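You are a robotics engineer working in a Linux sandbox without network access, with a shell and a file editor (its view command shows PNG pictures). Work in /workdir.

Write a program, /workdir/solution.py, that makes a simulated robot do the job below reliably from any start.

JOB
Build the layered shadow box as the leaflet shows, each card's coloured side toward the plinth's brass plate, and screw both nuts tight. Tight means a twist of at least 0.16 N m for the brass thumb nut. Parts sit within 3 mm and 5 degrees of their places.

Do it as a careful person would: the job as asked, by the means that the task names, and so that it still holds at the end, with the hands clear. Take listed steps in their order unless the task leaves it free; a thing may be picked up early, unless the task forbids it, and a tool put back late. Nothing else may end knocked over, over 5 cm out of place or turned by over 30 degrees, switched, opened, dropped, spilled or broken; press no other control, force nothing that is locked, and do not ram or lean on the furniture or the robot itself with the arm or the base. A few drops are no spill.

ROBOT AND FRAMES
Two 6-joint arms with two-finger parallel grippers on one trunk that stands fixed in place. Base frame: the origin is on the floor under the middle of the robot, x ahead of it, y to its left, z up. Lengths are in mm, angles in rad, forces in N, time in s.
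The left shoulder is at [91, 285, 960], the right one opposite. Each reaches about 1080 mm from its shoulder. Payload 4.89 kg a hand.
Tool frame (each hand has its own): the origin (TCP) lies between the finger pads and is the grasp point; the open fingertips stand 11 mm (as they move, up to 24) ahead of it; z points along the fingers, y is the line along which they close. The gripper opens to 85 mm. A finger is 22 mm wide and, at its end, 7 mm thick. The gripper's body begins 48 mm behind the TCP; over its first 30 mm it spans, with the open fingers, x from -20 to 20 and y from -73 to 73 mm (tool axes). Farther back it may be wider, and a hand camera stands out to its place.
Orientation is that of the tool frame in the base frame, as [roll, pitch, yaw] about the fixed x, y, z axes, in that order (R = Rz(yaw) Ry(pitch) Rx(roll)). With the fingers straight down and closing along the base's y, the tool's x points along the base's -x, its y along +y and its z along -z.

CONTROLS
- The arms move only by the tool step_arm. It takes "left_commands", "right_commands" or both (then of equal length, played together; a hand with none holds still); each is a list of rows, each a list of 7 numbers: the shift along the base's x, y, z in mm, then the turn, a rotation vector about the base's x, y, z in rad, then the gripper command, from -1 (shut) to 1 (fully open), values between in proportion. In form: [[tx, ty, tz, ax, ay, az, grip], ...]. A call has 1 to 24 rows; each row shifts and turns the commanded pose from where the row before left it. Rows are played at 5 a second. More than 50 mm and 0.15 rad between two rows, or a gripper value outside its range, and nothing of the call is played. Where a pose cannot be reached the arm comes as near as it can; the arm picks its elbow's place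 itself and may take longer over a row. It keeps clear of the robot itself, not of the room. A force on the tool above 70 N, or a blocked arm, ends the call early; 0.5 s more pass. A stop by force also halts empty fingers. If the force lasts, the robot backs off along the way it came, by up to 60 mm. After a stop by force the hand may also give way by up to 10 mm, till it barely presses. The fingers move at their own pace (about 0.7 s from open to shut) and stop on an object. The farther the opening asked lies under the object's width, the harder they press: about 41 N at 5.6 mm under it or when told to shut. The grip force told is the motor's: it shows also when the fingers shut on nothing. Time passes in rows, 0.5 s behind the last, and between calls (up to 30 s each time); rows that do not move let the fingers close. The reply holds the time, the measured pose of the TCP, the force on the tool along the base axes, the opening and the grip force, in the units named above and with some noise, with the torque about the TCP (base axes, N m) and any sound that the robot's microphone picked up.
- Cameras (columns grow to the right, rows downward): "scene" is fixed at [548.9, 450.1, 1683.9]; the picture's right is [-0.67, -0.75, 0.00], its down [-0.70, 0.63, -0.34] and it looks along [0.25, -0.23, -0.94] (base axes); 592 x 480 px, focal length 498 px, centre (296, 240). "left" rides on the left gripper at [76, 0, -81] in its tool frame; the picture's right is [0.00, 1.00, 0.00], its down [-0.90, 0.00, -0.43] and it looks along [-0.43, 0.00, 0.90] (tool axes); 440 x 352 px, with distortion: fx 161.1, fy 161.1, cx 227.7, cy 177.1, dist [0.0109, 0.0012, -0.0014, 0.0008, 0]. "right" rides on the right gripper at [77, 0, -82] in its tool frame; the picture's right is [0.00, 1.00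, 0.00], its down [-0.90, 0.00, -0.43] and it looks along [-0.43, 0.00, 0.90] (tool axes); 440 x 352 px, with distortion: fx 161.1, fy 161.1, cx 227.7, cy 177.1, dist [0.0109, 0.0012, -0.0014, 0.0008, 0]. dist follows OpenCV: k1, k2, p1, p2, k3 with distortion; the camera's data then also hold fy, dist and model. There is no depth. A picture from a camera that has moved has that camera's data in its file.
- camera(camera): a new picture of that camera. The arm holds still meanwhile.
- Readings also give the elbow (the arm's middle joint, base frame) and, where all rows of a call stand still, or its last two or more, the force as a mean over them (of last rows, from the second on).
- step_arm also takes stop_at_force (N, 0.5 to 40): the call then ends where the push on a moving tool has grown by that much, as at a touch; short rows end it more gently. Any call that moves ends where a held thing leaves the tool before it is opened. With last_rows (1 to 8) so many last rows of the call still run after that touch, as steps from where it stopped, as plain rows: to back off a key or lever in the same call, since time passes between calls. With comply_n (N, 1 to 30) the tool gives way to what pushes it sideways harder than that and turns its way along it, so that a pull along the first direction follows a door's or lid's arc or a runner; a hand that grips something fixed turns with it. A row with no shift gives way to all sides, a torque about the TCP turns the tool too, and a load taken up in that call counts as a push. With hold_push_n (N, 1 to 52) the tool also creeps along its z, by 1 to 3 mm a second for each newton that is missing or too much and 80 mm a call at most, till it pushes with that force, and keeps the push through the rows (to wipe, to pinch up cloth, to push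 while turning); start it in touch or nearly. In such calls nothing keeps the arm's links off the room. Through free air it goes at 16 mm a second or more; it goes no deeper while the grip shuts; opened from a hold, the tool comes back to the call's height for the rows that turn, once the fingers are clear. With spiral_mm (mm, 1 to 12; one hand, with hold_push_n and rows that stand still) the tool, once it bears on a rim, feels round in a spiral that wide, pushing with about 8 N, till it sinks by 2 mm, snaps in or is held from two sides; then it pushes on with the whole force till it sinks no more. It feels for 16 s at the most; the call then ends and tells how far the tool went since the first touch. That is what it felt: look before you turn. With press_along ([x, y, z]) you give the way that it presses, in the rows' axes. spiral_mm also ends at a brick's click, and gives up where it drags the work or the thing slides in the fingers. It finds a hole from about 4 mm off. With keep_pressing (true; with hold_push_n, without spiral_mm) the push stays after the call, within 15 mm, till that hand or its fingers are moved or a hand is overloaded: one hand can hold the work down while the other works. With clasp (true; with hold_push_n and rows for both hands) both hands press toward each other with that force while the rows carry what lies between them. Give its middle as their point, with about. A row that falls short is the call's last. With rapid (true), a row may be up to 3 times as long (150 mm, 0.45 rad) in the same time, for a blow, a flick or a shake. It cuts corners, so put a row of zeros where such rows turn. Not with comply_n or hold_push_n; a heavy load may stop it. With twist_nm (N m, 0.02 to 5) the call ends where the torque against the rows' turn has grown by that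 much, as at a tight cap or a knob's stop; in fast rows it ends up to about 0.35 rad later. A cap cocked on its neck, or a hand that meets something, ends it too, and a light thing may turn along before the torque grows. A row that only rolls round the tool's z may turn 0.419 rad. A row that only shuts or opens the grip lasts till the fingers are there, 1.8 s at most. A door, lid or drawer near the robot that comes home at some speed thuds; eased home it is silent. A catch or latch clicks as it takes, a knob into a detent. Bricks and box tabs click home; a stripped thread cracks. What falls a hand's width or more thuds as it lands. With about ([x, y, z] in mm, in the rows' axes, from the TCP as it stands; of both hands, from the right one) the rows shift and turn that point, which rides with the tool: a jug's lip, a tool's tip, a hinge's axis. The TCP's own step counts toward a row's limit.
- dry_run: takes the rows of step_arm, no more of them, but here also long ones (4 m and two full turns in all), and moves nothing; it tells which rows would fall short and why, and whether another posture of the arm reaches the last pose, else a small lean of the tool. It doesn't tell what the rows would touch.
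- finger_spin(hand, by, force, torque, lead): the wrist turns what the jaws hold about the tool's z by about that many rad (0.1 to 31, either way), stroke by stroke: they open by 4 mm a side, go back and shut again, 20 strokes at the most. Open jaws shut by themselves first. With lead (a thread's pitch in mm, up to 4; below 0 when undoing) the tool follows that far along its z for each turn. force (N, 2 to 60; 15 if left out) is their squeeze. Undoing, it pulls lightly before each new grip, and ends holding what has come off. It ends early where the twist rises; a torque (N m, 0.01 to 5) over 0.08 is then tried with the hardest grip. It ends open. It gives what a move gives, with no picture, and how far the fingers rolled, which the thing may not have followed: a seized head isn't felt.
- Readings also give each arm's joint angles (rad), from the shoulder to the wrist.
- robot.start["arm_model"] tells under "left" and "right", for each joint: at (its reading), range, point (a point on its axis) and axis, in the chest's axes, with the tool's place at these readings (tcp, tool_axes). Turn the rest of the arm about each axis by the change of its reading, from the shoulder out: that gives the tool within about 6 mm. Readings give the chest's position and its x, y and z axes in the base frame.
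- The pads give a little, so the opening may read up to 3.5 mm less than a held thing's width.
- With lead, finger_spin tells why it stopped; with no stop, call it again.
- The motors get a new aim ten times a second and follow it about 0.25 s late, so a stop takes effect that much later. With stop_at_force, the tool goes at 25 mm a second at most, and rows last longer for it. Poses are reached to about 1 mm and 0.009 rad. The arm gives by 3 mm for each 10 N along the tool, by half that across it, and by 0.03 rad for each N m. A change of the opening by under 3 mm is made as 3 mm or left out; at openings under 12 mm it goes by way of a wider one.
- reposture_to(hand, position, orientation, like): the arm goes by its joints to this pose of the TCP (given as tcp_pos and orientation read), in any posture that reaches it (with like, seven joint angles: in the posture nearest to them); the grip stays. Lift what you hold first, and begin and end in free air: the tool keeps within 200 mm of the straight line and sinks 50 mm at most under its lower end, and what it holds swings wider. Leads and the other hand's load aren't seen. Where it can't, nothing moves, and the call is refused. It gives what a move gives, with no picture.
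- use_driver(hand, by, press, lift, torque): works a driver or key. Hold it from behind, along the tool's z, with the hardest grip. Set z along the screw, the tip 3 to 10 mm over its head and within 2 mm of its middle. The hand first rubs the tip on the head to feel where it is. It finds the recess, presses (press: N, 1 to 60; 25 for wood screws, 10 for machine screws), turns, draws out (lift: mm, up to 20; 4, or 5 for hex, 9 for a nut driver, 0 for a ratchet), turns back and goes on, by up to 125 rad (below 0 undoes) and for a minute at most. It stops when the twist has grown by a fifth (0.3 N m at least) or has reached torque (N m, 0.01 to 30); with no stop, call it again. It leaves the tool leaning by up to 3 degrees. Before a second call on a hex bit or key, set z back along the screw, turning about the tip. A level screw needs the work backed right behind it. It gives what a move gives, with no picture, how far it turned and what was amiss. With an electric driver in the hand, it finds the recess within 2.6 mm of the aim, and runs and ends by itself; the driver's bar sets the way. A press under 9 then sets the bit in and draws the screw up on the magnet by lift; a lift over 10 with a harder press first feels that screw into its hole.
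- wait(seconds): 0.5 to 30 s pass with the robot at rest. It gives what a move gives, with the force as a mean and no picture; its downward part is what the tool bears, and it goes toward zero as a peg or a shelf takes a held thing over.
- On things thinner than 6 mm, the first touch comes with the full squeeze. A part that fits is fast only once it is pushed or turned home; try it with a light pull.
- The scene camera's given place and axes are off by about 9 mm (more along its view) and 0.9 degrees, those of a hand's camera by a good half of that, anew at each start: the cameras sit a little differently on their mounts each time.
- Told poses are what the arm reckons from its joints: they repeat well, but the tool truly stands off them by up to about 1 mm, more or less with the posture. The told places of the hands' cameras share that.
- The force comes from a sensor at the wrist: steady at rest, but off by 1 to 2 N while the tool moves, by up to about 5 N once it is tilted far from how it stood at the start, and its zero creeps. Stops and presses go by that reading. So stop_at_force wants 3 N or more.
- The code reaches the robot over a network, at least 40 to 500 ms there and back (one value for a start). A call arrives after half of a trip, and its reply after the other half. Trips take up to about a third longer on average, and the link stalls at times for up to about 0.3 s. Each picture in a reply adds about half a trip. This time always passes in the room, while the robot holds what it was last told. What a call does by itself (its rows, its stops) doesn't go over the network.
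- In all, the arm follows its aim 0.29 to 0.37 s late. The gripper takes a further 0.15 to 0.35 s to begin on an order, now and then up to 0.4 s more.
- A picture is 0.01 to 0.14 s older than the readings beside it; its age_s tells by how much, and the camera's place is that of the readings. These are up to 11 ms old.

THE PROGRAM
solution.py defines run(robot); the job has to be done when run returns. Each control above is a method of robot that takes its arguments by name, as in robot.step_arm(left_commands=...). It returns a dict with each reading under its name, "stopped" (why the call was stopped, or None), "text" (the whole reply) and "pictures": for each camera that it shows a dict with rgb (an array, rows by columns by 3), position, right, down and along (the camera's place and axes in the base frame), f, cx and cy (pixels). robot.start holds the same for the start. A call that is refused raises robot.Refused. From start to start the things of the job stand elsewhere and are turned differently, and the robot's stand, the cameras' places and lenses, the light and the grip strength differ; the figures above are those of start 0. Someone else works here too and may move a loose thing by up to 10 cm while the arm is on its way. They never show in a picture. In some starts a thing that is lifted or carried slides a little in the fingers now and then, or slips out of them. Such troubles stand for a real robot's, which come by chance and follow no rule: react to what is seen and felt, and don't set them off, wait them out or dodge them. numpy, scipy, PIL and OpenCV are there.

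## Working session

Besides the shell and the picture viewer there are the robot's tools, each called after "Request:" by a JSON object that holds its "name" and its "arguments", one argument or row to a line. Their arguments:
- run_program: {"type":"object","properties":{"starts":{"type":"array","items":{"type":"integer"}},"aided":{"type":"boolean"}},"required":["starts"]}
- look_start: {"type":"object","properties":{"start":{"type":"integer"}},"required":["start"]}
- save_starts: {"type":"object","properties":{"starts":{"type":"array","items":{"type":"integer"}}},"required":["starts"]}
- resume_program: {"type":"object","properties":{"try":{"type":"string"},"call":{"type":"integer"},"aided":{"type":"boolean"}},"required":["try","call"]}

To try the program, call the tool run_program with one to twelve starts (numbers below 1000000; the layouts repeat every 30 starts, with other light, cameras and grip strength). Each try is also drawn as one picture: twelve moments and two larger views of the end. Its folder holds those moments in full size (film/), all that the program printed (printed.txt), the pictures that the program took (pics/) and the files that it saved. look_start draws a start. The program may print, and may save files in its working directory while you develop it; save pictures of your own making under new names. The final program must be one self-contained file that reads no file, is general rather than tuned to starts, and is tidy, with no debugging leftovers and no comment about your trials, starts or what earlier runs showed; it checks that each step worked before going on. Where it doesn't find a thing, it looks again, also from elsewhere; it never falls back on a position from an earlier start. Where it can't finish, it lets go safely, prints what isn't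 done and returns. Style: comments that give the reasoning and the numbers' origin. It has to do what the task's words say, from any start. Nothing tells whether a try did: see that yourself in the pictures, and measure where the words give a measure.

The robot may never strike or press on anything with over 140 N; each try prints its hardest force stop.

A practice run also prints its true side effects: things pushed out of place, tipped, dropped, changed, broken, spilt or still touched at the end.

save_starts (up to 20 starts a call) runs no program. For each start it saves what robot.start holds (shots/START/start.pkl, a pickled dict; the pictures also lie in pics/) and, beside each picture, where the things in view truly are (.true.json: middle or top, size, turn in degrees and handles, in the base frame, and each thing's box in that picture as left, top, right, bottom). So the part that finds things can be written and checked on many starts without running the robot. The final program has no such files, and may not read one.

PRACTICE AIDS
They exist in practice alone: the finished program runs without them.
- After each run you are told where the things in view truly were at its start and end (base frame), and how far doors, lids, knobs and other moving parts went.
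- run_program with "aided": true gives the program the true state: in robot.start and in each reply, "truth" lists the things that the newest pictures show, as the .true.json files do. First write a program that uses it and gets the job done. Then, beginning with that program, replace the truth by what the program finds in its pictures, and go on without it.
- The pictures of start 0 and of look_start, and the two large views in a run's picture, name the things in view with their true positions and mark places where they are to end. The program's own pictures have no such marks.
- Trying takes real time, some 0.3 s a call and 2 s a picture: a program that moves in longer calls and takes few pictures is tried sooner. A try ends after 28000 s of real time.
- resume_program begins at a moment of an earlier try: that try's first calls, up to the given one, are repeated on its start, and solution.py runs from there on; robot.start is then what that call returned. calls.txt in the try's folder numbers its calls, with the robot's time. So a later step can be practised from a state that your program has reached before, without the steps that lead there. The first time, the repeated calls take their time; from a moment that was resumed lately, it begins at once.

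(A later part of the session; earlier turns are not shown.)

```bash
cd /workdir; cat src/b_sight.py
```

```text
# ------------------------------------------------------------------------------- looking

# A hand's camera in the tool's frame, and how far it may sit off that (mm and degrees).
CAMERA = shift(76, 0, -81) @ frame(np.zeros(3), (-0.431, 0, 0.902), Y)
MOUNT_SLACK = np.array([5, 5, 10, 0.6, 0.6, 0.6])

# What belongs to the board, in the board's frame: the cards' holders and the walls' pins.
HOLDERS = [(-70, 182), (0, 182), (70, 182), (140, 182), (5, -182), (72, -182), (140, -182)]
PINS = [(-68, -182), (-134, -182)]

# Eye, target and the picture's upward direction for a first round over the board, in its
# frame. They look in from three sides, which is what tells how the camera sits.
ROUND = [((-220, 110, 270), (20, 170, 40), -X), ((-20, 60, 300), (30, 200, 0), Y),
         ((-200, 0, 230), (60, 0, 10), -X), ((-20, -40, 300), (0, -190, 0), -Y),
         ((-220, -120, 270), (0, -170, 40), -X)]

STANDING = np.array([1, 1, 0, 0, 0, 0.6])       # the ways a thing can move, in mm and degrees
LOOSE = np.array([1, 1, 1, 0.8, 0.8, 0.8])
HALF_TURNS = turn(np.vstack([0 * X, X, Y, Z]), 180)

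# The ways a carried part can move between the pads.
IN_HAND = {"wall": (0.4, 1.5, 3, 1, 0.3, 0.3), "card": (1.5, 0.4, 3, 0.3, 1, 0.3),
           "roof": (1.5, 0.4, 3, 0.3, 1, 0.3), "nut": (1, 1, 0.5, 1, 1, 0)}

BORNE_OUT = 0.33        # share of an outline that pictures must bear out; chance gives up to 0.2


def aim(eye, target, up, above=15):
    """The tool pose that shows the target so many degrees over the picture's middle, where
    the fingers do not cover it."""
    ahead = unit(np.asarray(target, float) - eye)
    return frame(eye, ahead, np.cross(ahead, up)) @ turn(X, -above) @ inv(CAMERA)


def distinct(poses, middle):
    """The first of the poses for each place, to 15 mm, and each rough direction."""
    keys = np.c_[(poses @ shift(middle))[:, :3, 3] / 15, 1.5 * abs(poses[:, :3, 1])]
    return poses[np.sort(np.unique(np.rint(keys), axis=0, return_index=True)[1])]


class Sight:
    """Finds the things in the hands' pictures and keeps the world's poses up to date."""

    def __init__(self, world):
        self.world = world
        self.cameras = {"left": Camera(), "right": Camera()}
        self.dice = np.random.default_rng(0)
        self.fresh = None           # the thing that was last found from close by

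    # -- taking pictures

    def look(self, hand="left"):
        world = self.world
        picture = world.robot.camera(camera=hand)["pictures"][hand]
        arms = Boxes.join([world.left.boxes(), world.right.boxes()])
        return View(picture, self.cameras[hand], Boxes(arms.frames[0], arms.half))

    def look_from(self, pose):
        arm = self.world.left
        arm.travel(pose, None if arm.load else 0.0)
        return self.look()

    def look_at(self, points, blinds, nearest, earlier):
        """A picture from a free place that has most of these points in sight, is close to
        them, and is on another side than those of the earlier pictures."""
        arm, target = self.world.left, points.mean(0)
        around, steep, far = np.array(list(itertools.product(
            range(0, 360, 30), (15, 35, 55), nearest * np.array([1, 1.3, 1.65, 2.1])))).T
        ways = (turn(Z, around) @ turn(Y, steep))[:, :3, 2]
        eyes = target + far[:, None] * ways
        shown = np.array([(blinds.hit(eye, points - eye) > 0.98).mean() for eye in eyes])
        before = np.array([0 * Z] + [unit(view.pose[:3, 3] - target) for view in earlier])
        merit = shown * (0.15 + norm(ways[:, None] - before, axis=2).min(1).clip(0, 0.8)) / np.sqrt(far)
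        ups = turn(Z, np.arange(5, 360, 45))[:, :3, 0]
        poses = np.array([aim(eye, target, up, 22) for eye in eyes for up in ups])
        effort = norm(poses[:, :3, :3] - arm.pose[:3, :3], axis=(1, 2))
        merit = np.repeat(merit, len(ups)) * (1 - 0.07 * effort) * (arm.spare(poses) > 3)
        best = np.argsort(-merit)[:min(300, np.count_nonzero(merit))]
        free = arm.boxes(poses[best], 20.0).gap(self.world.obstacles(arm, arm.load)) > 15
        for pose in poses[best[free]][:8]:
            with contextlib.suppress(NoWay):
                return [self.look_from(pose)]
        return []

    def look_closely(self, thing):
        """Two pictures of the thing from different sides."""
        points, views = carry(thing.pose, OUTLINES[thing.name].point[::3]), []
        for _ in range(2):
            views += self.look_at(points + Z, self.blinds(thing), 140 if thing.kind == "nut" else 210, views)
        return views

    # -- matching one thing

    def blinds(self, *without):
        """The boxes of all things but these and what is built on them."""
        gone = [part for thing in without for part in self.world.family(thing)]
        return Boxes.join([thing.boxes for thing in self.world.things if thing not in gone])

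    def overlap(self, thing, poses):
        """How deep the thing would sink into others in these poses; its own stand apart."""
        stands = self.world.all({"wall": "pin", "card": "holder"}.get(thing.kind))
        return -SOLIDS[thing.kind].at(poses).gap(self.blinds(thing, *stands), 0.0)

    def support(self, things, views):
        """The share of these things' outlines in sight that the pictures bear out."""
        total, count = np.sum([evidence(
            views, OUTLINES[thing.name], thing.pose[None],
            Boxes.join([other.boxes for other in self.world.things if other is not thing]))
            for thing in things], axis=0)[:, 0]
        return total / max(count, 12)

    def rater(self, thing, views, thinning=1, resting=False):
        """A function that rates poses of the thing. One that is resting has to touch something
        and must not sink into anything."""
        outline, blinds = OUTLINES[thing.name][::thinning], self.blinds(thing)

        def rate(poses, reach):
            merit = merit_of(views, outline, poses, blinds, reach)
            if resting:
                points = outline.point @ poses[:, :3, :3].transpose(0, 2, 1) + poses[:, None, :3, 3]
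                gap = blinds.distance(points.reshape(-1, 3)).reshape(len(poses), -1).min(1)
                merit -= 0.5 * abs(merit) * np.clip((abs(gap) - 0.7 * reach) / (2 * reach), 0, 1)
            return merit

        return rate

    def refine(self, thing, views, slack, poses=None, resting=False):
        """Match the thing to the pictures near its pose, or near the best of these poses."""
        poses = thing.pose[None] if poses is None else poses
        rate = self.rater(thing, views, 1, resting)
        best = climb(rate, poses, slack, thing.middle, self.dice)[0]
        if thing.kind == "plinth":      # its outline does not tell front from back
            best = max(best @ HALF_TURNS[::3], key=lambda pose: pose[:, 0] @ thing.pose[:, 0])
        self.world.put(thing, best)
        family = self.world.family(thing)
        fit(views, family, {tuple(family): slack}, self.world.things, (2, 1.5, 1.5))

    def rough_poses(self, thing, views, upright):
        """Some quite different poses that put the thing where the views agree on its colour.

        Each 5 mm cell over the table gets the share of views that show the colour there. A
        pose is good if cells just inside its edges have a high share and those outside a low one.
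        """
        outline, blinds, dice = OUTLINES[thing.name], self.blinds(thing), self.dice
        shape = np.array([124, 128, 36])
        corner = self.world.one("table").place + (-210, -290, 0)
        cells = corner + 5.0 * np.indices(shape).reshape(3, -1).T
        votes, seen_by = np.zeros((2, len(cells)))
        for view in views:
            seen = carry(inv(view.pose), cells)
            shown = view.shows(seen, blinds)
            votes[shown] += likeness(view.colours(view.project(seen[shown])), outline.paint[0, 0], 0.8)
            seen_by += shown
        share = votes / (seen_by + 0.7)
        spans = outline.span.reshape(-1, 3)
        odds = norm(spans, axis=1).clip(0, 10)
        some = dice.choice(len(spans), 70, p=odds / odds.sum())
        probes = np.vstack([outline.point[some // 2] + way * unit(spans[some]) for way in (4, -7)])

        def rate(poses, _):
            points = probes @ poses[:, :3, :3].transpose(0, 2, 1) + (poses[:, None, :3, 3] - corner)
            index = np.clip(np.rint(points / 5).astype(int), 0, shape - 1)
            values = share.reshape(shape)[index[..., 0], index[..., 1], index[..., 2]]
            return values[:, :70].sum(1) - 0.6 * values[:, 70:].sum(1)

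        count = 40000
        poses = turn(Z, dice.uniform(0, 360, count))
        if not upright:
            lean = np.where(dice.random(count) < 0.5, 90 * dice.integers(0, 4, count),
                            dice.uniform(0, 360, count))
            poses = poses @ turn(X, lean) @ turn(np.eye(3)[dice.integers(0, 3, count)],
                                                 90 * dice.integers(0, 4, count))
        # What lies loose has something under it, which rules out most of the cells.
        odds = share ** 4 * (abs(blinds.distance(cells)) < (20 if thing.kind == "nut" else 130)) + 1e-9
        anchors = np.einsum("nij,nj->ni", poses[:, :3, :3], dice.choice(probes[:70], count))
        poses[:, :3, 3] = dice.choice(cells, count, p=odds / odds.sum()) - anchors
        if upright:
            poses[:, 2, 3] = self.world.one("board").place[2]
        poses = distinct(poses[np.argsort(-rate(poses, 0))[:3000]], thing.middle)[:200]
        size = 3 if thing.kind == "nut" else 12
        poses = climb(rate, poses, size * (STANDING if upright else LOOSE), thing.middle, dice)
        return distinct(poses[self.overlap(thing, poses) < 15], thing.middle)[:16]

    def match(self, thing, views, poses, upright):
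        """Match the thing from these rough poses; returns whether the pictures bear it out.

        The best matches are compared with their half turns, which look much alike.
        """
        if not len(poses):
            return False
        slack = 8 * STANDING if upright else (4, 4, 4, 25, 25, 0) if thing.kind == "nut" else 8 * LOOSE
        rate = self.rater(thing, views, 1 + len(OUTLINES[thing.name].point) // 100, not upright)
        best = climb(rate, poses, np.array(slack), thing.middle, self.dice)[:2, None]
        turns = shift(thing.middle) @ (HALF_TURNS[::3] if upright else HALF_TURNS) @ shift(-thing.middle)
        self.refine(thing, views, np.divide(slack, 3), (best @ turns).reshape(-1, 4, 4), not upright)
        if not upright:
            self.set_level(thing, views)
        return (self.support(self.world.family(thing), views) > BORNE_OUT
                and self.overlap(thing, thing.pose[None])[0] < 8)

    def set_level(self, thing, views):
        """A thing that nearly stands on the board or the table does stand on it."""
        board = self.world.one("board")
        on_board = (abs(carry(inv(board.pose), thing.place)[:2]) < SOLIDS["board"].half[0, :2]).all()
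        floor = (board if on_board else self.world.one("table")).place[2]
        if tilt_of(thing.pose) < (10 if thing.kind == "nut" else 1.5) and abs(thing.place[2] - floor) < 4:
            middle = carry(thing.pose, thing.middle)
            thing.pose = frame((*middle[:2], floor), Z, thing.pose[:3, 0])
            fit(views, [thing], {(thing,): 3 * STANDING}, self.world.things, (2, 1.5))

    def match_closely(self, thing, upright):
        """Take close pictures of a thing whose pose is roughly known, and match it to them."""
        views = self.look_closely(thing)
        poses = thing.pose[None]
        if thing.kind == "nut":
            stances = turn(Z, self.dice.uniform(0, 360, 16)) @ turn(X, np.repeat((0, 40, 90, 90, 180), (1, 4, 5, 5, 1)))
            poses = shift(carry(thing.pose, thing.middle)) @ stances @ shift(-thing.middle)
        return self.match(thing, views, poses, upright)

    def hunt(self, thing, views, upright, *guesses):
        """Search these pictures for the thing, and then more of them, each of the place nearest
        to its last one that has not been seen from two sides yet."""
        world = self.world
        grid = np.array(list(itertools.product(range(-190, 400, 20), range(-270, 340, 20), [18])))
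        spots = carry(world.one("table").pose, grid)
        spots = spots[self.blinds(thing).distance(spots) > 8]
        last, views = thing.pose, list(views)
        for _ in range(10):
            poses = np.array([*guesses, *self.rough_poses(thing, views, upright)] if len(views) > 1 else [])
            if self.match(thing, views, poses, upright) and self.match_closely(thing, upright):
                return
            world.put(thing, last)
            blinds = self.blinds(thing)
            looks = sum((view.shows(carry(inv(view.pose), spots), blinds) for view in views), 0 * spots[:, 0])
            open_spots = spots[looks < 2]
            if not len(open_spots):
                views, open_spots = [], spots
            apart = norm(open_spots[:, None] - open_spots, axis=2) < 100
            focus = np.argmax(np.sqrt(apart.sum(1)) / (100 + norm(open_spots - thing.place, axis=1)))
            views += self.look_at(open_spots[apart[focus]], blinds, 220, views[-2:])
            spots = spots[norm(spots - open_spots[focus], axis=1) > 30]
        raise GiveUp(f"the {thing.name} is nowhere to be seen")

    # -- the first look round

    def find_board(self, view):
        """The board lies on a table about 740 high, somewhere before the left arm. What stands
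        on it is not known yet and hides much of its edge, so the table's edge is matched too."""
        world = self.world
        world.things = []
        outline = OUTLINES["board"] + OUTLINES["table"]
        outline.point[len(OUTLINES["board"].point):, 2] -= BOARD_THICKNESS
        nothing = self.blinds()

        def rate(poses, reach):
            return evidence([view], outline, poses, nothing, reach)[0]

        x, y, yaw = self.dice.uniform((650, 50, -20), (950, 500, 20), (4000, 3)).T
        poses = shift(x, y, 740 + BOARD_THICKNESS) @ turn(Z, yaw)
        poses = poses[np.argsort(-rate(poses, 8.0))[:20]]
        board = climb(rate, poses, np.array([20, 20, 0, 0, 0, 3]), 0 * Z, self.dice)[0]
        holders = [board @ shift(x, y, 0) @ turn(Z, 90) for x, y in HOLDERS]
        world.things = [
            Thing("board", "board", board), Thing("table", "table", board @ shift(-BOARD_THICKNESS * Z)),
            Thing("leaflet", "leaflet", board @ shift(188.5, 0, -BOARD_THICKNESS) @ turn(Y, -60)),
            *(Thing("holder", "holder", pose) for pose in holders),
            *(Thing("pin", "pin", board @ shift(x, y, 0)) for x, y in PINS),
            *(Thing(name, "card", pose) for name, pose in zip(LAYERS, holders))]
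        return self.support([world.one("board")], [view]) > 0.25

    def balance(self, views):
        """Take the camera's colour cast and brightness from the lit parts of the board."""
        board = self.world.one("board")
        blinds = self.blinds(board)
        colours = [view.beside(view.edges(OUTLINES["board"], board.pose[None], blinds), 6)[0] for view in views]
        views[0].camera.white = views[0].camera.white * np.percentile(np.vstack(colours), 65, axis=0)

    def adjust(self, views, things, reaches):
        """Fit the camera's seat and these things to the pictures, all together."""
        world = self.world
        loose = {(views[0].camera,): MOUNT_SLACK,
                 (world.one("board"), *world.all("holder"), *world.all("pin"), *world.all("card")): 8 * STANDING,
                 (world.one("table"), world.one("leaflet")): 8 * STANDING}
        for thing in things:
            if thing.kind in ("plinth", "roof", "wall", "card"):
                loose[thing,] = (4, 0, 0, 0, 0, 0) if thing.kind == "card" else 4 * STANDING
        fit(views, things, loose, world.things, reaches)

    def calibrate(self):
        """Find the board and how the left camera sits; returns the pictures taken for it."""
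        world, camera = self.world, self.cameras["left"]
        for y in (300, 180, 380):
            views = [self.look_from(aim(np.array([570.0, y, 1160]), (800, y, 750), -X))]
            if not self.find_board(views[0]):
                continue
            board = world.one("board").pose
            views += [self.look_from(aim(carry(board, eye), carry(board, target), up))
                      for eye, target, up in ROUND]
            # A fit that took wrong edges for the board's is begun anew from another guess.
            for _ in range(6):
                self.balance(views[:1])
                self.adjust(views, world.things[:3], (12, 10, 8, 6, 4, 3))
                self.balance(views)
                if self.support(world.things[:1], views) > 0.6:
                    return views
                camera.pose = nudge(MOUNT_SLACK * self.dice.normal(size=6))
                self.find_board(views[0])
        raise GiveUp("the board is not in sight")

    def sort_cards(self, views):
        """Tell which card stands in which holder, and which way it faces."""
        cards = self.world.all("card")
        poses = np.array([[card.pose @ half @ shift(along * X) for half in HALF_TURNS[::3]
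                           for along in range(-12, 13, 4)] for card in cards])
        merit = np.array([[merit_of(views, OUTLINES[name], row, blinds) for name in LAYERS]
                          for row, blinds in zip(poses, map(self.blinds, cards))])
        for slot, layer in zip(*linear_sum_assignment(-merit.max(2))):
            cards[layer].pose = poses[slot, merit[slot, layer].argmax()]

    def face_plinth(self, views):
        """Turn the plinth's frame so that its -y face is the one with the brass plate."""
        plinth = self.world.one("plinth")
        plate = np.array([(x, -63, z) for x in range(-28, 29, 4) for z in (8, 12)])
        blinds, views = self.blinds(plinth), list(views)
        for attempt in range(5):
            votes = 0.0
            for view, (sign, half) in itertools.product(views, zip((1, -1), HALF_TURNS[::3])):
                seen = carry(inv(view.pose) @ plinth.pose @ half, plate)
                squarely = unit(carry(inv(plinth.pose @ half), view.pose[:3, 3]) - plate[0])[1] < -0.4
                colours = view.colours(view.project(seen[view.shows(seen, blinds) & squarely]))
                # Blue over green is about 0.5 in brass and 0.85 in walnut.
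                votes += sign * np.clip((0.72 - colours[:, 2] / colours[:, 1]) / 0.1, -1, 1).sum()
            if abs(votes) > 15:
                plinth.pose = plinth.pose @ HALF_TURNS[0 if votes > 0 else 3]
                return
            points = carry(plinth.pose @ HALF_TURNS[3 * (attempt % 2)], plate - 2 * Y)
            views += self.look_at(points, self.blinds(), 200, views[-1:])
        raise GiveUp("the plinth's brass plate is not in sight")

    def survey(self):
        """Find everything. Each thing found tells what hides what, so the large ones go first."""
        world = self.world
        views = self.calibrate()
        self.sort_cards(views)
        middle = world.one("board").pose
        for kind in ("roof", "plinth", "wall", "wall"):
            thing = Thing(kind, kind, middle)
            if not self.match(thing, views, self.rough_poses(thing, views, True), True):
                self.hunt(thing, views, True)
            world.things.append(thing)
        self.adjust(views, world.things, (3, 2, 1.5, 1.5))
        self.face_plinth(views)
        for _ in range(2):
            nut = Thing("nut", "nut", middle)
            self.hunt(nut, views, False)
            world.things.append(nut)

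    # -- keeping track

    def watch(self):
        """Put the right camera where it sees the cards from the front, and find how it sits."""
        world, camera = self.world, self.cameras["right"]
        plinth = world.one("plinth")
        world.right.travel(aim(plinth.place + (-320, -110, 190), plinth.place + (0, 0, 130), Z, 20))
        views, white, fits = [self.look("right")], camera.white, []
        things = [thing for thing in world.things if thing.kind != "nut"]
        for guess in range(5):
            camera.pose, camera.white = nudge(min(guess, 1) * MOUNT_SLACK * self.dice.normal(size=6)), white
            self.balance(views)
            fit(views, things, {(camera,): MOUNT_SLACK}, world.things, (8, 6, 4, 3, 2, 1.5))
            self.balance(views)
            fits.append((self.support(things, views), camera.pose, camera.white))
        _, camera.pose, camera.white = max(fits, key=lambda option: option[0])

    def views_of(self, part):
        """The left camera has a card edge-on, so the right one has to look at it too."""
        return [self.look(hand) for hand in (("left", "right") if part.kind == "card" else ("left",))]

    def refit(self, part, views, slack, heights=(0,), reaches=(3, 2, 1.5, 1.5)):
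        """Fit the part from each of these heights over its pose, and keep the best fit if the
        pictures bear it out; returns whether they do. A built part is fitted with the plinth."""
        world = self.world
        things, loose = world.family(part), {tuple(world.family(part)): slack}
        if part in world.built:
            things = world.family(world.one("plinth"))
            loose[tuple(things)] = 2 * STANDING

        def restore(poses):
            for thing, pose in zip(things, poses):
                thing.pose = pose

        begun, fits = [thing.pose for thing in things], []
        for height in heights:
            restore(begun)
            part.pose = shift(height * Z) @ part.pose
            fits.append((fit(views, things, loose, world.things, reaches), [thing.pose for thing in things]))
        restore(max(fits, key=lambda option: option[0])[1])
        found = self.support(world.family(part), views) > BORNE_OUT
        if not found:
            restore(begun)
        return found

    def confirm(self, thing, views=None):
        """Follow a small shift of the thing; returns whether it is still about where it was.

        The view from just over the fingers may be poor, so a thing that has only now been
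        found from close by is trusted.
        """
        thing = self.world.one("plinth") if thing in self.world.built else thing
        # A card's foot stays in its holder, but it may lean by 4 degrees.
        slack = (1, 0.5, 0, 1.5, 0, 0.3) if thing.kind == "card" else 2.5 * STANDING
        found = self.refit(thing, views or [self.look()], slack, reaches=(5, 3, 2, 1.5, 1.5))
        fresh, self.fresh = self.fresh, None
        return found or thing is fresh

    def find_again(self, thing, *guesses):
        """Look closely where the thing is thought to be, and hunt for it from there."""
        self.hunt(thing, self.look_closely(thing), thing.kind == "plinth", thing.pose, *guesses)
        self.fresh = thing

    def check_load(self):
        """See where the plinth stands, and how far the load has slid in the fingers."""
        arm, plinth = self.world.left, self.world.one("plinth")
        load, views = arm.load, self.views_of(arm.load)
        if not self.confirm(plinth, views):
            self.find_again(plinth)
        elif self.refit(load, views, IN_HAND[load.kind], range(0, -4 if load.kind == "nut" else -20, -4)):
            arm.hold = inv(arm.pose) @ load.pose

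    def height_over_seat(self, part):
        """How high a built part stands over its seat, or infinity if it is not seen there."""
        world, plinth = self.world, self.world.one("plinth")
        slack = (0.5, 0.5, 3, 0.7, 0.7, 0.3)
        # A nut's height does not show from straight above.
        if part.kind == "nut" or not self.refit(part, self.views_of(part), slack, range(0, 30, 5)):
            views = self.look_closely(part)
            if not self.confirm(plinth, views):
                self.find_again(plinth)
                views = self.look_closely(part)
            if not self.refit(part, views, slack, range(0, 15 if part.kind == "nut" else 100, 5)):
                return np.inf
        height = part.place[2] - (plinth.pose @ world.built[part])[2, 3]
        world.put(plinth, plinth.pose)
        return height
```

```bash
cd /workdir; sed -n 1,330p src/c_job.py
```

```text
# ------------------------------------------------------------------------------- the scene


class World:
    """What is known of the things on the table, and the latest readings."""

    def __init__(self, robot):
        self.robot = robot
        self.readings = robot.start
        self.things = []
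        self.built = {}             # parts on the plinth -> their poses in the plinth's frame
        self.left, self.right = Arm(self, "left"), Arm(self, "right")

    def all(self, kind):
        return [thing for thing in self.things if thing.kind == kind]

    def one(self, kind):
        return self.all(kind)[0]

    @property
    def room_wall(self):
        return self.one("table").place[1] + ROOM_WALL if self.all("table") else np.inf

    def family(self, thing):
        """The thing with all that is built on it."""
        return [thing, *self.built] if thing.kind == "plinth" else [thing]

    def put(self, thing, pose):
        """Note a thing's pose; what is built on the plinth goes with the plinth."""
        thing.pose = pose
        if thing.kind == "plinth":
            for part, seat in self.built.items():
                part.pose = pose @ seat

    @contextlib.contextmanager
    def supposing(self, poses):
        """Plan for a while as if these things had these poses."""
        real = {thing: thing.pose for thing in self.things}
        for thing, pose in poses.items():
            self.put(thing, pose)
        try:
            yield
        finally:
            for thing, pose in real.items():
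                thing.pose = pose

    def obstacles(self, arm, *without):
        other = (self.right if arm is self.left else self.left).boxes()
        return Boxes.join([Boxes(other.frames[0], other.half + 15)]
                          + [thing.boxes for thing in self.things if thing not in without])


# ------------------------------------------------------------------------------- grasps

OPEN = {"wall": 38.0, "card": 20.0, "roof": 30.0, "nut": 32.0}
LIFT = {"wall": 40.0, "card": 26.0, "roof": 30.0, "nut": 25.0}     # clears pin or holder


class Grasps:
    """One way, or an array of ways, to take a part.

    tool: the tool's pose in the part's frame as the part lies.
    hold: the part's pose in the tool's frame once the pads have squared it up.
    """

    def __init__(self, part, tool, hold, penalty):
        self.part, self.tool, self.hold, self.penalty = part, tool, hold, penalty

    def __getitem__(self, index):
        return Grasps(self.part, self.tool[index], self.hold[index], self.penalty[index])

    @property
    def pose(self):
        return self.part.pose @ self.tool

    @property
    def out(self):
        """From the grasp to where the fingers are clear of the part."""
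        if self.part.kind == "nut":
            return -30 * self.pose[..., :3, 2]
        return (36 if self.part.kind == "card" else 50) * (self.pose @ self.hold)[..., :3, 2]

    @property
    def lift(self):
        up = Z if self.part.kind == "nut" else unit(self.out)
        return LIFT[self.part.kind] * up


def top_grasps(part, deeper=0):
    """Grasps across the top of a wall, card or roof.

    The pads lie flat on both faces, so the tool may lean within the part's plane. That
    shortens the reach and keeps the forearm off the room's wall. A card also has 4 degrees
    of play in its holder, and tipping it toward the robot adds reach.
    """
    heading, height, depth, most, offsets, tips = {
        "card": (0, CARD_HEIGHT - 6, 15, 50, range(-45, 46, 15), (0, -3.5, 3.5)),
        "wall": (90, WALL_HEIGHT - 10, 19, 30, (0,), (0,)),
        "roof": (0, CREST_TOP - 12, 11, 20, (0,), (0,))}[part.kind]
    side, lean, offset, tip = np.array(list(itertools.product(
        (0, 180), range(-most, most + 1, 10), offsets, tips)), float).T
    tool = (turn(Z, heading + side) @ shift(offset, 0, height) @ turn(Y, lean) @ DOWN
            @ shift(0, 0, depth + deeper - fingertip(GRIP_WIDTH[part.kind])))
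    return Grasps(part, turn(X, tip) @ tool, inv(tool),
                  0.12 * abs(lean) + 0.1 * abs(offset) + abs(tip))


def nut_grasps(nut, heading, lean=0.0, tip=0.0, aside=0.0, depth=6.5):
    """Grasps across a nut's head.

    The tool leans from the nut's axis about the closing line, and the closing line is tipped
    out of the head's plane, which the squeeze makes good by tipping the nut. The head's
    middle lies `depth` inside the fingertips and `aside` of the pads' middle.
    """
    head = shift(0, 0, NUT_HEAD) @ turn(Z, heading)
    tool = turn(Y, lean) @ DOWN @ shift(-aside, 0, depth - fingertip(GRIP_WIDTH["nut"]))
    penalty = 0.05 * abs(lean) + 0.2 * abs(tip) + 0.2 * abs(aside) + 0.5 * abs(depth - 6.5)
    return Grasps(nut, head @ turn(X, tip) @ tool, inv(head @ tool), penalty + 0 * heading)


# ------------------------------------------------------------------------------- the job

# How high over its seat a part first meets a rod or a groove, and where it waits to be looked
# at: high enough for a part that has slid by 10 mm in the fingers.
MOUTH = {"wall": ROD_TOP - PLINTH_TOP, "card": WALL_HEIGHT, "roof": 20.0, "nut": 12.0}
HOVER = {kind: height + (9 if kind == "nut" else 16) for kind, height in MOUTH.items()}


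def wall_seat(end):
    return shift(end * WALL_X, 0, PLINTH_TOP) @ turn(Z, 90 + 90 * end)


def card_seat(layer):
    return shift(0, GROOVE_PITCH * (3 - layer), PLINTH_TOP)


def nut_seat(end):
    return shift(end * ROD_X, 0, PLINTH_TOP + WALL_HEIGHT + ROOF_THICKNESS)


ROOF_SEAT = shift(0, 0, PLINTH_TOP + WALL_HEIGHT)
TWIST = 0.22        # N m: the 0.16 asked for, with a reserve for the wrist sensor's error
PARK, REST = shift(480, -250, 1050) @ DOWN, shift(600, 300, 1080) @ DOWN    # right and left hand


def both(first, second):
    """Joint merit of two stages: a fault in either outweighs any ease."""
    faults = np.minimum(first, 0) + np.minimum(second, 0)
    return np.where(faults < 0, faults, first + second)


class Job:
    def __init__(self, robot):
        self.world = World(robot)
        self.arm, self.helper = self.world.left, self.world.right
        self.sight = Sight(self.world)
        self.seats = {}             # parts -> their poses in the plinth's frame
        self.taken_from = {}        # parts -> where they last rested

    @property
    def plinth(self):
        return self.world.one("plinth")

    # -- choosing

    def rate(self, stages, part):
        """Merit of each of several ways to handle the part, given as arrays of tool poses to
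        pass. It is below zero for a way that touches something or is out of reach, and the
        lower the worse, so that a search can climb out."""
        spare = np.min([self.arm.spare(poses) for poses in stages], axis=0)
        gap = np.full(len(spare), -30.0)
        fixed = self.world.obstacles(self.arm, part)
        near = np.flatnonzero(spare > -30)
        for first in range(0, len(near), 200):
            some = near[first:first + 200]
            gap[some] = np.min([self.arm.boxes(poses[some], OPEN[part.kind]).gap(fixed, 10.0)
                                for poses in stages], axis=0)
        fault = np.minimum(gap - 1.0, 0) + 0.5 * np.minimum(spare, 0)
        ease = 30 + 2 * np.minimum(gap, 3) + 0.5 * gap + 0.35 * np.minimum(spare, 25)
        return np.where(fault < 0, fault, ease)

    def rate_taking(self, grasps):
        poses = grasps.pose
        merit = self.rate([poses, shift(grasps.out) @ poses, shift(grasps.lift) @ poses],
                          grasps.part)
        return np.where(merit > 0, merit - grasps.penalty, merit)

    def choose_top_grasp(self, part, seats):
        """The best (merit, grasp, seat) for moving a wall, card or roof to one of the seats."""
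        grasps = top_grasps(part)
        taking = self.rate_taking(grasps)
        options = []
        for seat in seats:
            over = shift(HOVER[part.kind] * Z) @ self.plinth.pose @ seat @ inv(grasps.hold)
            merit = both(taking, self.rate([over], part))
            options.append((merit.max(), grasps[np.argmax(merit)], seat))
        return max(options, key=lambda option: option[0])

    def choose_nut_grasp(self, nut, rests):
        """The best (merit, grasp, rest) for moving a nut to one of the resting poses.

        In a tight place the free grasps are few, so they are found by drawing grasps at
        random, again and again around the best so far.
        """
        low, high = np.array([(0, -170, -15, -6, 2), (360, 170, 15, 6, 7.5)], float)
        dice = np.random.default_rng(0)
        numbers = dice.uniform(low, high, (3000, 5))
        for spread in (0.06, 0.04, 0.025, 0.015, 0.01, 0.0):
            grasps = nut_grasps(nut, *numbers.T)
            taking = self.rate_taking(grasps)
            grasps, numbers, taking = (a[np.argsort(-taking)[:150]] for a in (grasps, numbers, taking))
            setting = np.array([self.rate([shift(up * Z) @ rest @ inv(grasps.hold) for up in (1, 30)], nut)
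                                for rest in rests])
            merit = both(taking, setting.max(0))
            best = np.argmax(merit)
            elite = numbers[np.argsort(-merit)[:25]]
            around = np.repeat(elite, 16, axis=0)
            around += spread * (high - low) * dice.normal(size=around.shape) * (1, 1, 3, 3, 3)
            around[:, 0] %= 360
            numbers = np.vstack([elite, np.clip(around, low, high)])
        return merit[best], grasps[best], rests[np.argmax(setting[:, best])]

    # -- taking and setting down

    def grip(self, grasp):
        """Look again from close by, and grip the part."""
        part, arm = grasp.part, self.arm
        arm.travel(shift(grasp.out) @ grasp.pose, OPEN[part.kind])
        if not self.sight.confirm(part):
            raise Trouble(f"the {part.name} is not where it was")
        arm.settle(shift(grasp.out) @ grasp.pose, fingertip(GRIP_WIDTH[part.kind]) * Z)
        if arm.feel(-grasp.out, 6):
            raise Trouble(f"the fingers met something on their way to the {part.name}")
        arm.grip(0.0)
        if abs(arm.opening - GRIP_WIDTH[part.kind]) > 2:
            raise Trouble(f"the fingers closed to {arm.opening:.1f} mm on the {part.name}")
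        self.taken_from[part] = part.pose
        arm.load, arm.hold = part, grasp.hold

    def take(self, grasp):
        self.grip(grasp)
        self.arm.follow([shift(grasp.lift) @ self.arm.pose], step=10.0)

    def hover(self, seat):
        """Bring the load over its seat, and correct by what the cameras show of both."""
        arm = self.arm

        def goal():
            return shift(HOVER[arm.load.kind] * Z) @ self.plinth.pose @ seat @ inv(arm.hold)

        for _ in range(4):
            arm.travel(goal())
            self.sight.check_load()
            way, spin = between(arm.pose, goal())
            if norm(way) < 3 and norm(spin) < 1.5:
                arm.settle(goal(), arm.hold[:3, 3])
                return
        raise Trouble(f"the {arm.load.name} does not come to rest over its place")

    def above_seat(self, seat):
        return self.arm.load.place[2] - (self.plinth.pose @ seat)[2, 3]

    def lower(self, seat, height, force, speed=25.0):
        """Lower the load to this height over its seat; returns whether it got there."""
        self.arm.feel((height - self.above_seat(seat)) * Z, force, speed)
        return self.above_seat(seat) < height + 1.5

    def feel_for_rod(self, spiral):
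        """Press lightly and circle until the load's hole finds the rod."""
        self.arm.play(self.arm.rows() * 3, hold_push_n=6, spiral_mm=spiral,
                      press_along=[0, 0, -1])

    def back_off(self, distance=35.0):
        """Draw the hand away: straight up, or by the way that leaves more room."""
        arm, pose = self.arm, self.arm.pose
        behind, home = -pose[:3, 2], unit((Posture(1, pose[None]).shoulder - pose[:3, 3]) * (1, 1, 0))
        ways = distance * unit(np.array([Z] if arm.load else [Z, Z + behind, behind, Z + 0.4 * home]))
        fixed = self.world.obstacles(arm, arm.load)
        merit = []
        for way in ways:
            poses = sweep(pose, shift(way) @ pose, 5.0)[1:]
            room = np.minimum(arm.boxes(poses).gap(fixed, 3.0), arm.spare(poses) + 3)
            merit.append(room.mean() - 0.1 * len(merit))
        arm.follow([shift(ways[np.argmax(merit)]) @ pose], step=15.0)

    def let_go(self, seat, opening):
        """Let the load drop the last bit, and see that it has gone home."""
        part = self.arm.load
        self.arm.release(opening)
        self.world.built[part] = seat
        part.pose = self.plinth.pose @ seat
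        self.back_off()
        for _ in range(3):
            height = self.sight.height_over_seat(part)
            # Close to the camera, things look up to 2 mm higher than they are.
            if height < 3:
                return
            if np.isinf(height):
                break
            print(f"the {part.name} stands {height:.0f} mm high and is pressed home")
            self.press_home(part, height)
        del self.world.built[part]
        raise Trouble(f"the {part.name} does not sit in its place")

    def press_home(self, part, height):
        """Push the part down with the shut fingertips; a wall is pushed beside its rod."""
        arm = self.arm
        top = {"wall": (-3, 22, WALL_HEIGHT), "card": (0, 0, CARD_HEIGHT), "roof": (0, 0, CREST_TOP)}[part.kind]
        grasps = top_grasps(part)
        poses = np.array([frame(carry(part.pose, top) + (height + 15) * Z, pose[:3, 2], pose[:3, 0])
                          for pose in grasps.pose]) @ shift(-fingertip(0) * Z)
        arm.travel(poses[np.argmax(self.rate([poses], part) - 3 * grasps.penalty)], 0.0)
        arm.feel(-(height + 19) * Z, 10, speed=8.0)
        self.back_off()

    def attempt(self, step, part):
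        """Do a step with a part until it works; after a mishap get clear and find the part again."""
        for _ in range(6):
            try:
                return step(part)
            except Trouble as trouble:
                print(f"Trying again, because {trouble}.")
                self.recover(part, isinstance(trouble, Slipped))
        raise GiveUp(f"six attempts with the {part.name} have failed")

    def recover(self, part, slipped):
        arm, world = self.arm, self.world
        if arm.load:
```

```bash
cd /workdir; sed -n 330,625p src/c_job.py
```

```text
        if arm.load:
            self.back_off(15.0)
            return
        if not slipped:
            arm.grip(max(arm.opening, OPEN[part.kind]))
        guesses = [self.taken_from[part]] if part in self.taken_from else []
        if slipped:
            part.pose = shift((world.one("board").place[2] - part.place[2]) * Z) @ part.pose
        self.back_off()
        self.sight.find_again(*([self.plinth] if part in world.built else [part, *guesses]))

    # -- the walls

    def fit_wall(self, wall):
        seat = self.seats[wall]
        if self.arm.load is None:
            self.take(self.planned(wall, [seat])[0])
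        self.hover(seat)
        for _ in range(4):
            # A wall that stops lower than this has slid in the fingers or met its dowels.
            if self.lower(seat, 1.0, 8) or self.above_seat(seat) < 20:
                break
            self.feel_for_rod(4)
        else:
            raise Trouble("the wall does not slide down its rod")
        # Left alone, a wall that stands on the rims of its dowel holes drops home.
        self.let_go(seat, OPEN["wall"])

    def planned(self, part, seats):
        merit, grasp, seat = self.choose_top_grasp(part, seats)
        if merit < 0:
            raise GiveUp(f"the {part.name} cannot be reached")
        return grasp, seat

    # -- the plinth

    def within_reach(self, pose, reserve):
        """Whether all that is left can be fitted to a plinth in this pose, with this reserve."""
        parts = [part for part in self.seats if part not in self.world.built and part.kind != "nut"
                 and self.rate_taking(top_grasps(part)).max() > 0]
        with self.world.supposing({self.plinth: shift(reserve * X) @ pose}):
            return all(self.choose_top_grasp(part, [self.seats[part]])[0] > 0 for part in parts)

    def better_plinth_pose(self):
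        """Where the plinth should stand, or None if it stands well enough.

        It has to face roughly toward or away from the robot, for the right hand to see the
        cards go in, and the grooves at its back must be within reach.
        """
        board = self.world.one("board").pose
        now = inv(board) @ self.plinth.pose
        askew = (yaw_of(now) + 90 + 180) % 360 - 180
        if min(abs(askew), 180 - abs(askew)) < 25 and self.within_reach(self.plinth.pose, 3):
            return None
        for x in np.arange(min(now[0, 3], 80), -40, -5):
            pose = board @ shift(x, 0, 0) @ turn(Z, -90 if abs(askew) < 120 else 90)
            if self.within_reach(pose, 14):     # a dragged plinth lags and springs back by up to 10 mm
                return pose
        raise GiveUp("there is no place for the plinth within reach")

    def plinth_way(self, goal):
        """Plinth poses to the goal: slide to where there is most room, turn, slide on."""
        start, world = self.plinth.pose, self.world
        fixed = Boxes.join([thing.boxes for thing in world.things if thing not in world.built
                            and thing.kind in ("holder", "pin", "card", "wall", "leaflet")])
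        ways = []
        for x, y in itertools.product(range(-36, 25, 6), (-6, 0, 6)):
            arrive, leave = start.copy(), shift(x, y, 0) @ goal
            arrive[:3, 3] = leave[:3, 3]
            stops = [start, arrive, leave, goal] if norm(between(start, goal)[1]) > 10 else [start, goal]
            way = np.concatenate([sweep(a, b, 25.0)[1:] for a, b in zip(stops, stops[1:])])
            boxes = SOLIDS["plinth"].at(way)
            # Nudging the loose roof does no harm, as it is looked for again before it is taken.
            room = boxes.gap(fixed, 6.0).min() + 0.3 * boxes.gap(world.one("roof").boxes, 4.0).min()
            ways.append((room - 0.01 * np.hypot(x, y), way))
        return max(ways, key=lambda option: option[0])[1]

    def drag_plinth(self, wall):
        """Slide the plinth to a better place; the wall on its rod and pegs is the handle."""
        arm = self.arm
        for _ in range(4):
            goal = self.better_plinth_pose()
            if goal is None:
                return
            way = self.plinth_way(goal) @ self.world.built[wall]
            grasps = top_grasps(wall, deeper=15)
            reach = np.min([arm.spare(pose @ grasps.tool) for pose in way], axis=0)
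            merit = both(self.rate_taking(grasps), np.minimum(reach, 25))
            if merit.max() < 0:
                break
            self.grip(grasps[np.argmax(merit)])
            poses = [arm.pose, *(way @ inv(arm.hold))]
            rows = [row for a, b in zip(poses, poses[1:]) for row in arm.rows(*between(a, b), 6.0, 3.0)]
            arm.play(rows + arm.rows() * 2, stop_at_force=30)
            dragged = arm.pose @ arm.hold @ inv(self.world.built[wall])
            self.world.put(self.plinth, shift(*dragged[:2, 3], goal[2, 3]) @ turn(Z, yaw_of(dragged)))
            arm.release(OPEN["wall"])
            self.back_off(60.0)
            self.sight.find_again(self.plinth)
        if self.better_plinth_pose() is not None:
            raise GiveUp("the plinth cannot be brought within reach")

    # -- the cards

    def fit_card(self, card):
        seat, arm = self.seats[card], self.arm
        if arm.load is None:
            self.take(self.planned(card, [seat])[0])
        self.hover(seat)
        # The fingers do not fit between two cards, so they stop 3 mm over the walls' tops
        # and the card slides the last bit down its grooves.
        tips = carry(arm.pose, [(x, 0, fingertip(0)) for x in (-11, 11)])
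        room = tips[:, 2].min() - (self.plinth.pose @ ROOF_SEAT)[2, 3] - 3
        if not self.lower(seat, self.above_seat(seat) - room, 6):
            arm.follow([shift((HOVER["card"] - self.above_seat(seat)) * Z) @ arm.pose], step=10.0)
            raise Trouble(f"the {card.name} does not go into its grooves")
        self.let_go(seat, 14.0)

    # -- the roof

    def fit_roof(self, roof):
        if self.arm.load is None:
            grasp, self.seats[roof] = self.planned(roof, [ROOF_SEAT, ROOF_SEAT @ turn(Z, 180)])
            self.take(grasp)
        seat = self.seats[roof]
        self.hover(seat)
        for _ in range(3):
            # Slowly, and not quite down: landing flat on both walls gives a hard knock.
            if self.lower(seat, 3.0, 5, speed=6.0) or self.above_seat(seat) < 13:
                break
            self.feel_for_rod(3)
        else:
            raise Trouble("the roof does not slide down the rods")
        self.let_go(seat, OPEN["roof"])

    # -- the nuts

    def spin_grasp(self, nut):
        """The best grasp along the nut's axis, as turning it needs, or None."""
        grasps = nut_grasps(nut, np.arange(0.0, 360, 10))
        merit = self.rate_taking(grasps) - Posture(1, grasps.pose).roll / 90
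        return grasps[np.argmax(merit)] if tilt_of(nut.pose) < 8 and merit.max() > 35 else None

    def free_spot(self, nut):
        """An open place on the board from which the nut is easy to take."""
        board = self.world.one("board")
        grid = np.array([(x, y) for x in range(-140, 1, 20) for y in range(-220, 221, 20)])
        spots = np.array([board.pose @ shift(x, y, 0) for x, y in grid])
        fixed = self.world.obstacles(self.arm, nut, board, self.world.one("table"))
        room = Boxes.of((-12, 12, -12, 12, 0, 120)).at(spots).gap(fixed, 70.0)
        reach = self.arm.spare(shift(30 * Z) @ spots @ DOWN)
        merit = room + 2 * np.minimum(room, 35) + np.minimum(reach, 40) - 0.1 * norm(grid - (-110, 0), axis=1)
        return spots[np.argmax(merit)]

    def plan_staging(self, nut):
        """The best (merit, grasp, rest) for moving a nut to the open, upright if possible.

        If the fingers can only get at its underside, it is first laid on its side with its
        top toward the robot, so that the next grasp can stand it up.
        """
        spot = self.free_spot(nut)
        plan = self.choose_nut_grasp(nut, spot @ turn(Z, np.arange(0, 360, 60)))
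        if plan[0] < 0 and tilt_of(nut.pose) > 60:
            rolled = turn(Y, -90) @ turn(Z, np.arange(0, 360, 20)) @ shift(-NUT_HEAD * Z)
            plan = self.choose_nut_grasp(nut, spot @ shift(12 * Z) @ rolled)
        return plan

    def stage_nut(self, nut):
        """Move a nut that lies askew or in a tight place to the open."""
        merit, grasp, rest = self.plan_staging(nut)
        if merit < 0:
            raise GiveUp("a nut lies where the fingers cannot get at it")
        self.take(grasp)
        self.arm.travel(shift(25 * Z) @ rest @ inv(grasp.hold))
        self.arm.feel(-24 * Z, 4, speed=15.0)
        self.arm.release(OPEN["nut"] + 4)
        nut.pose = rest
        self.back_off()
        self.sight.find_again(nut)

    def rescue_nuts(self):
        """Fetch the nuts that can be taken now but that the finished box would shut in."""
        finished = {part: self.plinth.pose @ seat for part, seat in self.seats.items() if part.kind != "nut"}
        for nut in self.world.all("nut"):
            with self.world.supposing(finished):
                later = self.plan_staging(nut)[0]
            if later < 80 and self.plan_staging(nut)[0] > max(later + 4, 70):
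                self.attempt(self.stage_nut, nut)

    def spin(self, direction, **options):
        """Turn the nut on its rod of pitch 1 until the robot tells why it stopped; returns
        that and the turns made. One call makes about three turns."""
        turns = 0.0
        for _ in range(4):
            reply = self.world.robot.finger_spin(hand="left", by=31 * direction, lead=direction, **options)
            turns += abs(reply["fingers rolled"]) / (2 * np.pi)
            stopped = self.arm.take(reply)
            if stopped:
                break
        return str(stopped), turns

    def fit_nut(self, nut):
        arm, world = self.arm, self.world
        if arm.load is None:
            for _ in range(4):
                grasp = self.spin_grasp(nut)
                if grasp:
                    break
                self.stage_nut(nut)
            else:
                raise Trouble("the nut does not come to stand upright")
            self.take(grasp)
        # The nut is round, so the tool may come to the rod with any roll.
        seat = inv(self.plinth.pose) @ shift((self.plinth.pose @ self.seats[nut])[:3, 3])
        seat = seat @ inv(frame(np.zeros(3), Z, (inv(arm.hold) @ inv(DOWN))[:3, 0]))
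        self.hover(seat)
        # The nut slips 6 mm onto the rod before it bites, and is down after six turns.
        for _ in range(3):
            self.lower(seat, 3.5, 3, speed=6.0)
            if self.above_seat(seat) < 8.5:
                break
            self.feel_for_rod(3)
        else:
            raise Trouble("the nut does not go onto its rod")
        arm.load = None
        stopped, turns = self.spin(1, force=15, torque=TWIST)
        tight = "torque asked for" in stopped
        if tight and turns < 4:
            self.spin(-1, force=30)
            arm.grip(0.0)
            arm.load = nut
            raise Trouble("the nut jammed on its thread")
        arm.asked = OPEN["nut"]
        world.built[nut], nut.pose = seat, self.plinth.pose @ seat
        self.back_off()
        if not (self.sight.height_over_seat(nut) < 4 and tight):
            del world.built[nut]
            raise Trouble("the nut is not tight on the roof")

    # -- all of it

    def build(self):
        world = self.world
        self.helper.travel(PARK)
        self.sight.survey()
        shoulder = Posture(1, DOWN[None]).shoulder
        ends = sorted((1, -1), key=lambda e: norm((self.plinth.pose @ wall_seat(e))[:3, 3] - shoulder))
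        walls = sorted(world.all("wall"), key=lambda wall: wall.place[0])
        cards = sorted(world.all("card"), key=lambda card: LAYERS.index(card.name))
        roof, nuts = world.one("roof"), world.all("nut")
        self.seats = {**{wall: wall_seat(end) for wall, end in zip(walls, ends)},
                      **{card: card_seat(layer) for layer, card in enumerate(cards)},
                      roof: ROOF_SEAT,
                      **{nut: nut_seat(end) for nut, end in zip(nuts, ends)}}
        self.rescue_nuts()
        self.attempt(self.fit_wall, walls[0])
        self.attempt(self.drag_plinth, walls[0])
        self.attempt(self.fit_wall, walls[1])
        self.sight.watch()
        for card in cards:
            self.attempt(self.fit_card, card)
        self.helper.travel(PARK)
        self.rescue_nuts()
        self.attempt(self.fit_roof, roof)
        for nut in nuts:
            self.attempt(self.fit_nut, nut)

    def withdraw(self):
        """Set down what the hand still holds, and take both hands clear of the work."""
        arm = self.arm
        with contextlib.suppress(Trouble):
            if arm.load:
                arm.travel(shift(LIFT[arm.load.kind] * Z) @ self.taken_from[arm.load] @ inv(arm.hold))
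        with contextlib.suppress(Trouble):
            if arm.load:
                arm.feel(-150 * Z, 4)
                arm.release(OPEN[arm.load.kind])
                self.back_off()
        for hand, pose in ((self.helper, PARK), (arm, REST)):
            with contextlib.suppress(Trouble):
                hand.travel(pose)


def run(robot):
    job = Job(robot)
    try:
        job.build()
    except (GiveUp, Trouble, robot.Refused) as reason:
        left = [part.name for part in job.seats if part not in job.world.built] or ["all parts"]
        print(f"Stopped, because {reason}. Not fitted: {', '.join(left)}.")
    else:
        print("The shadow box is built and both nuts are tight.")
    job.withdraw()
```

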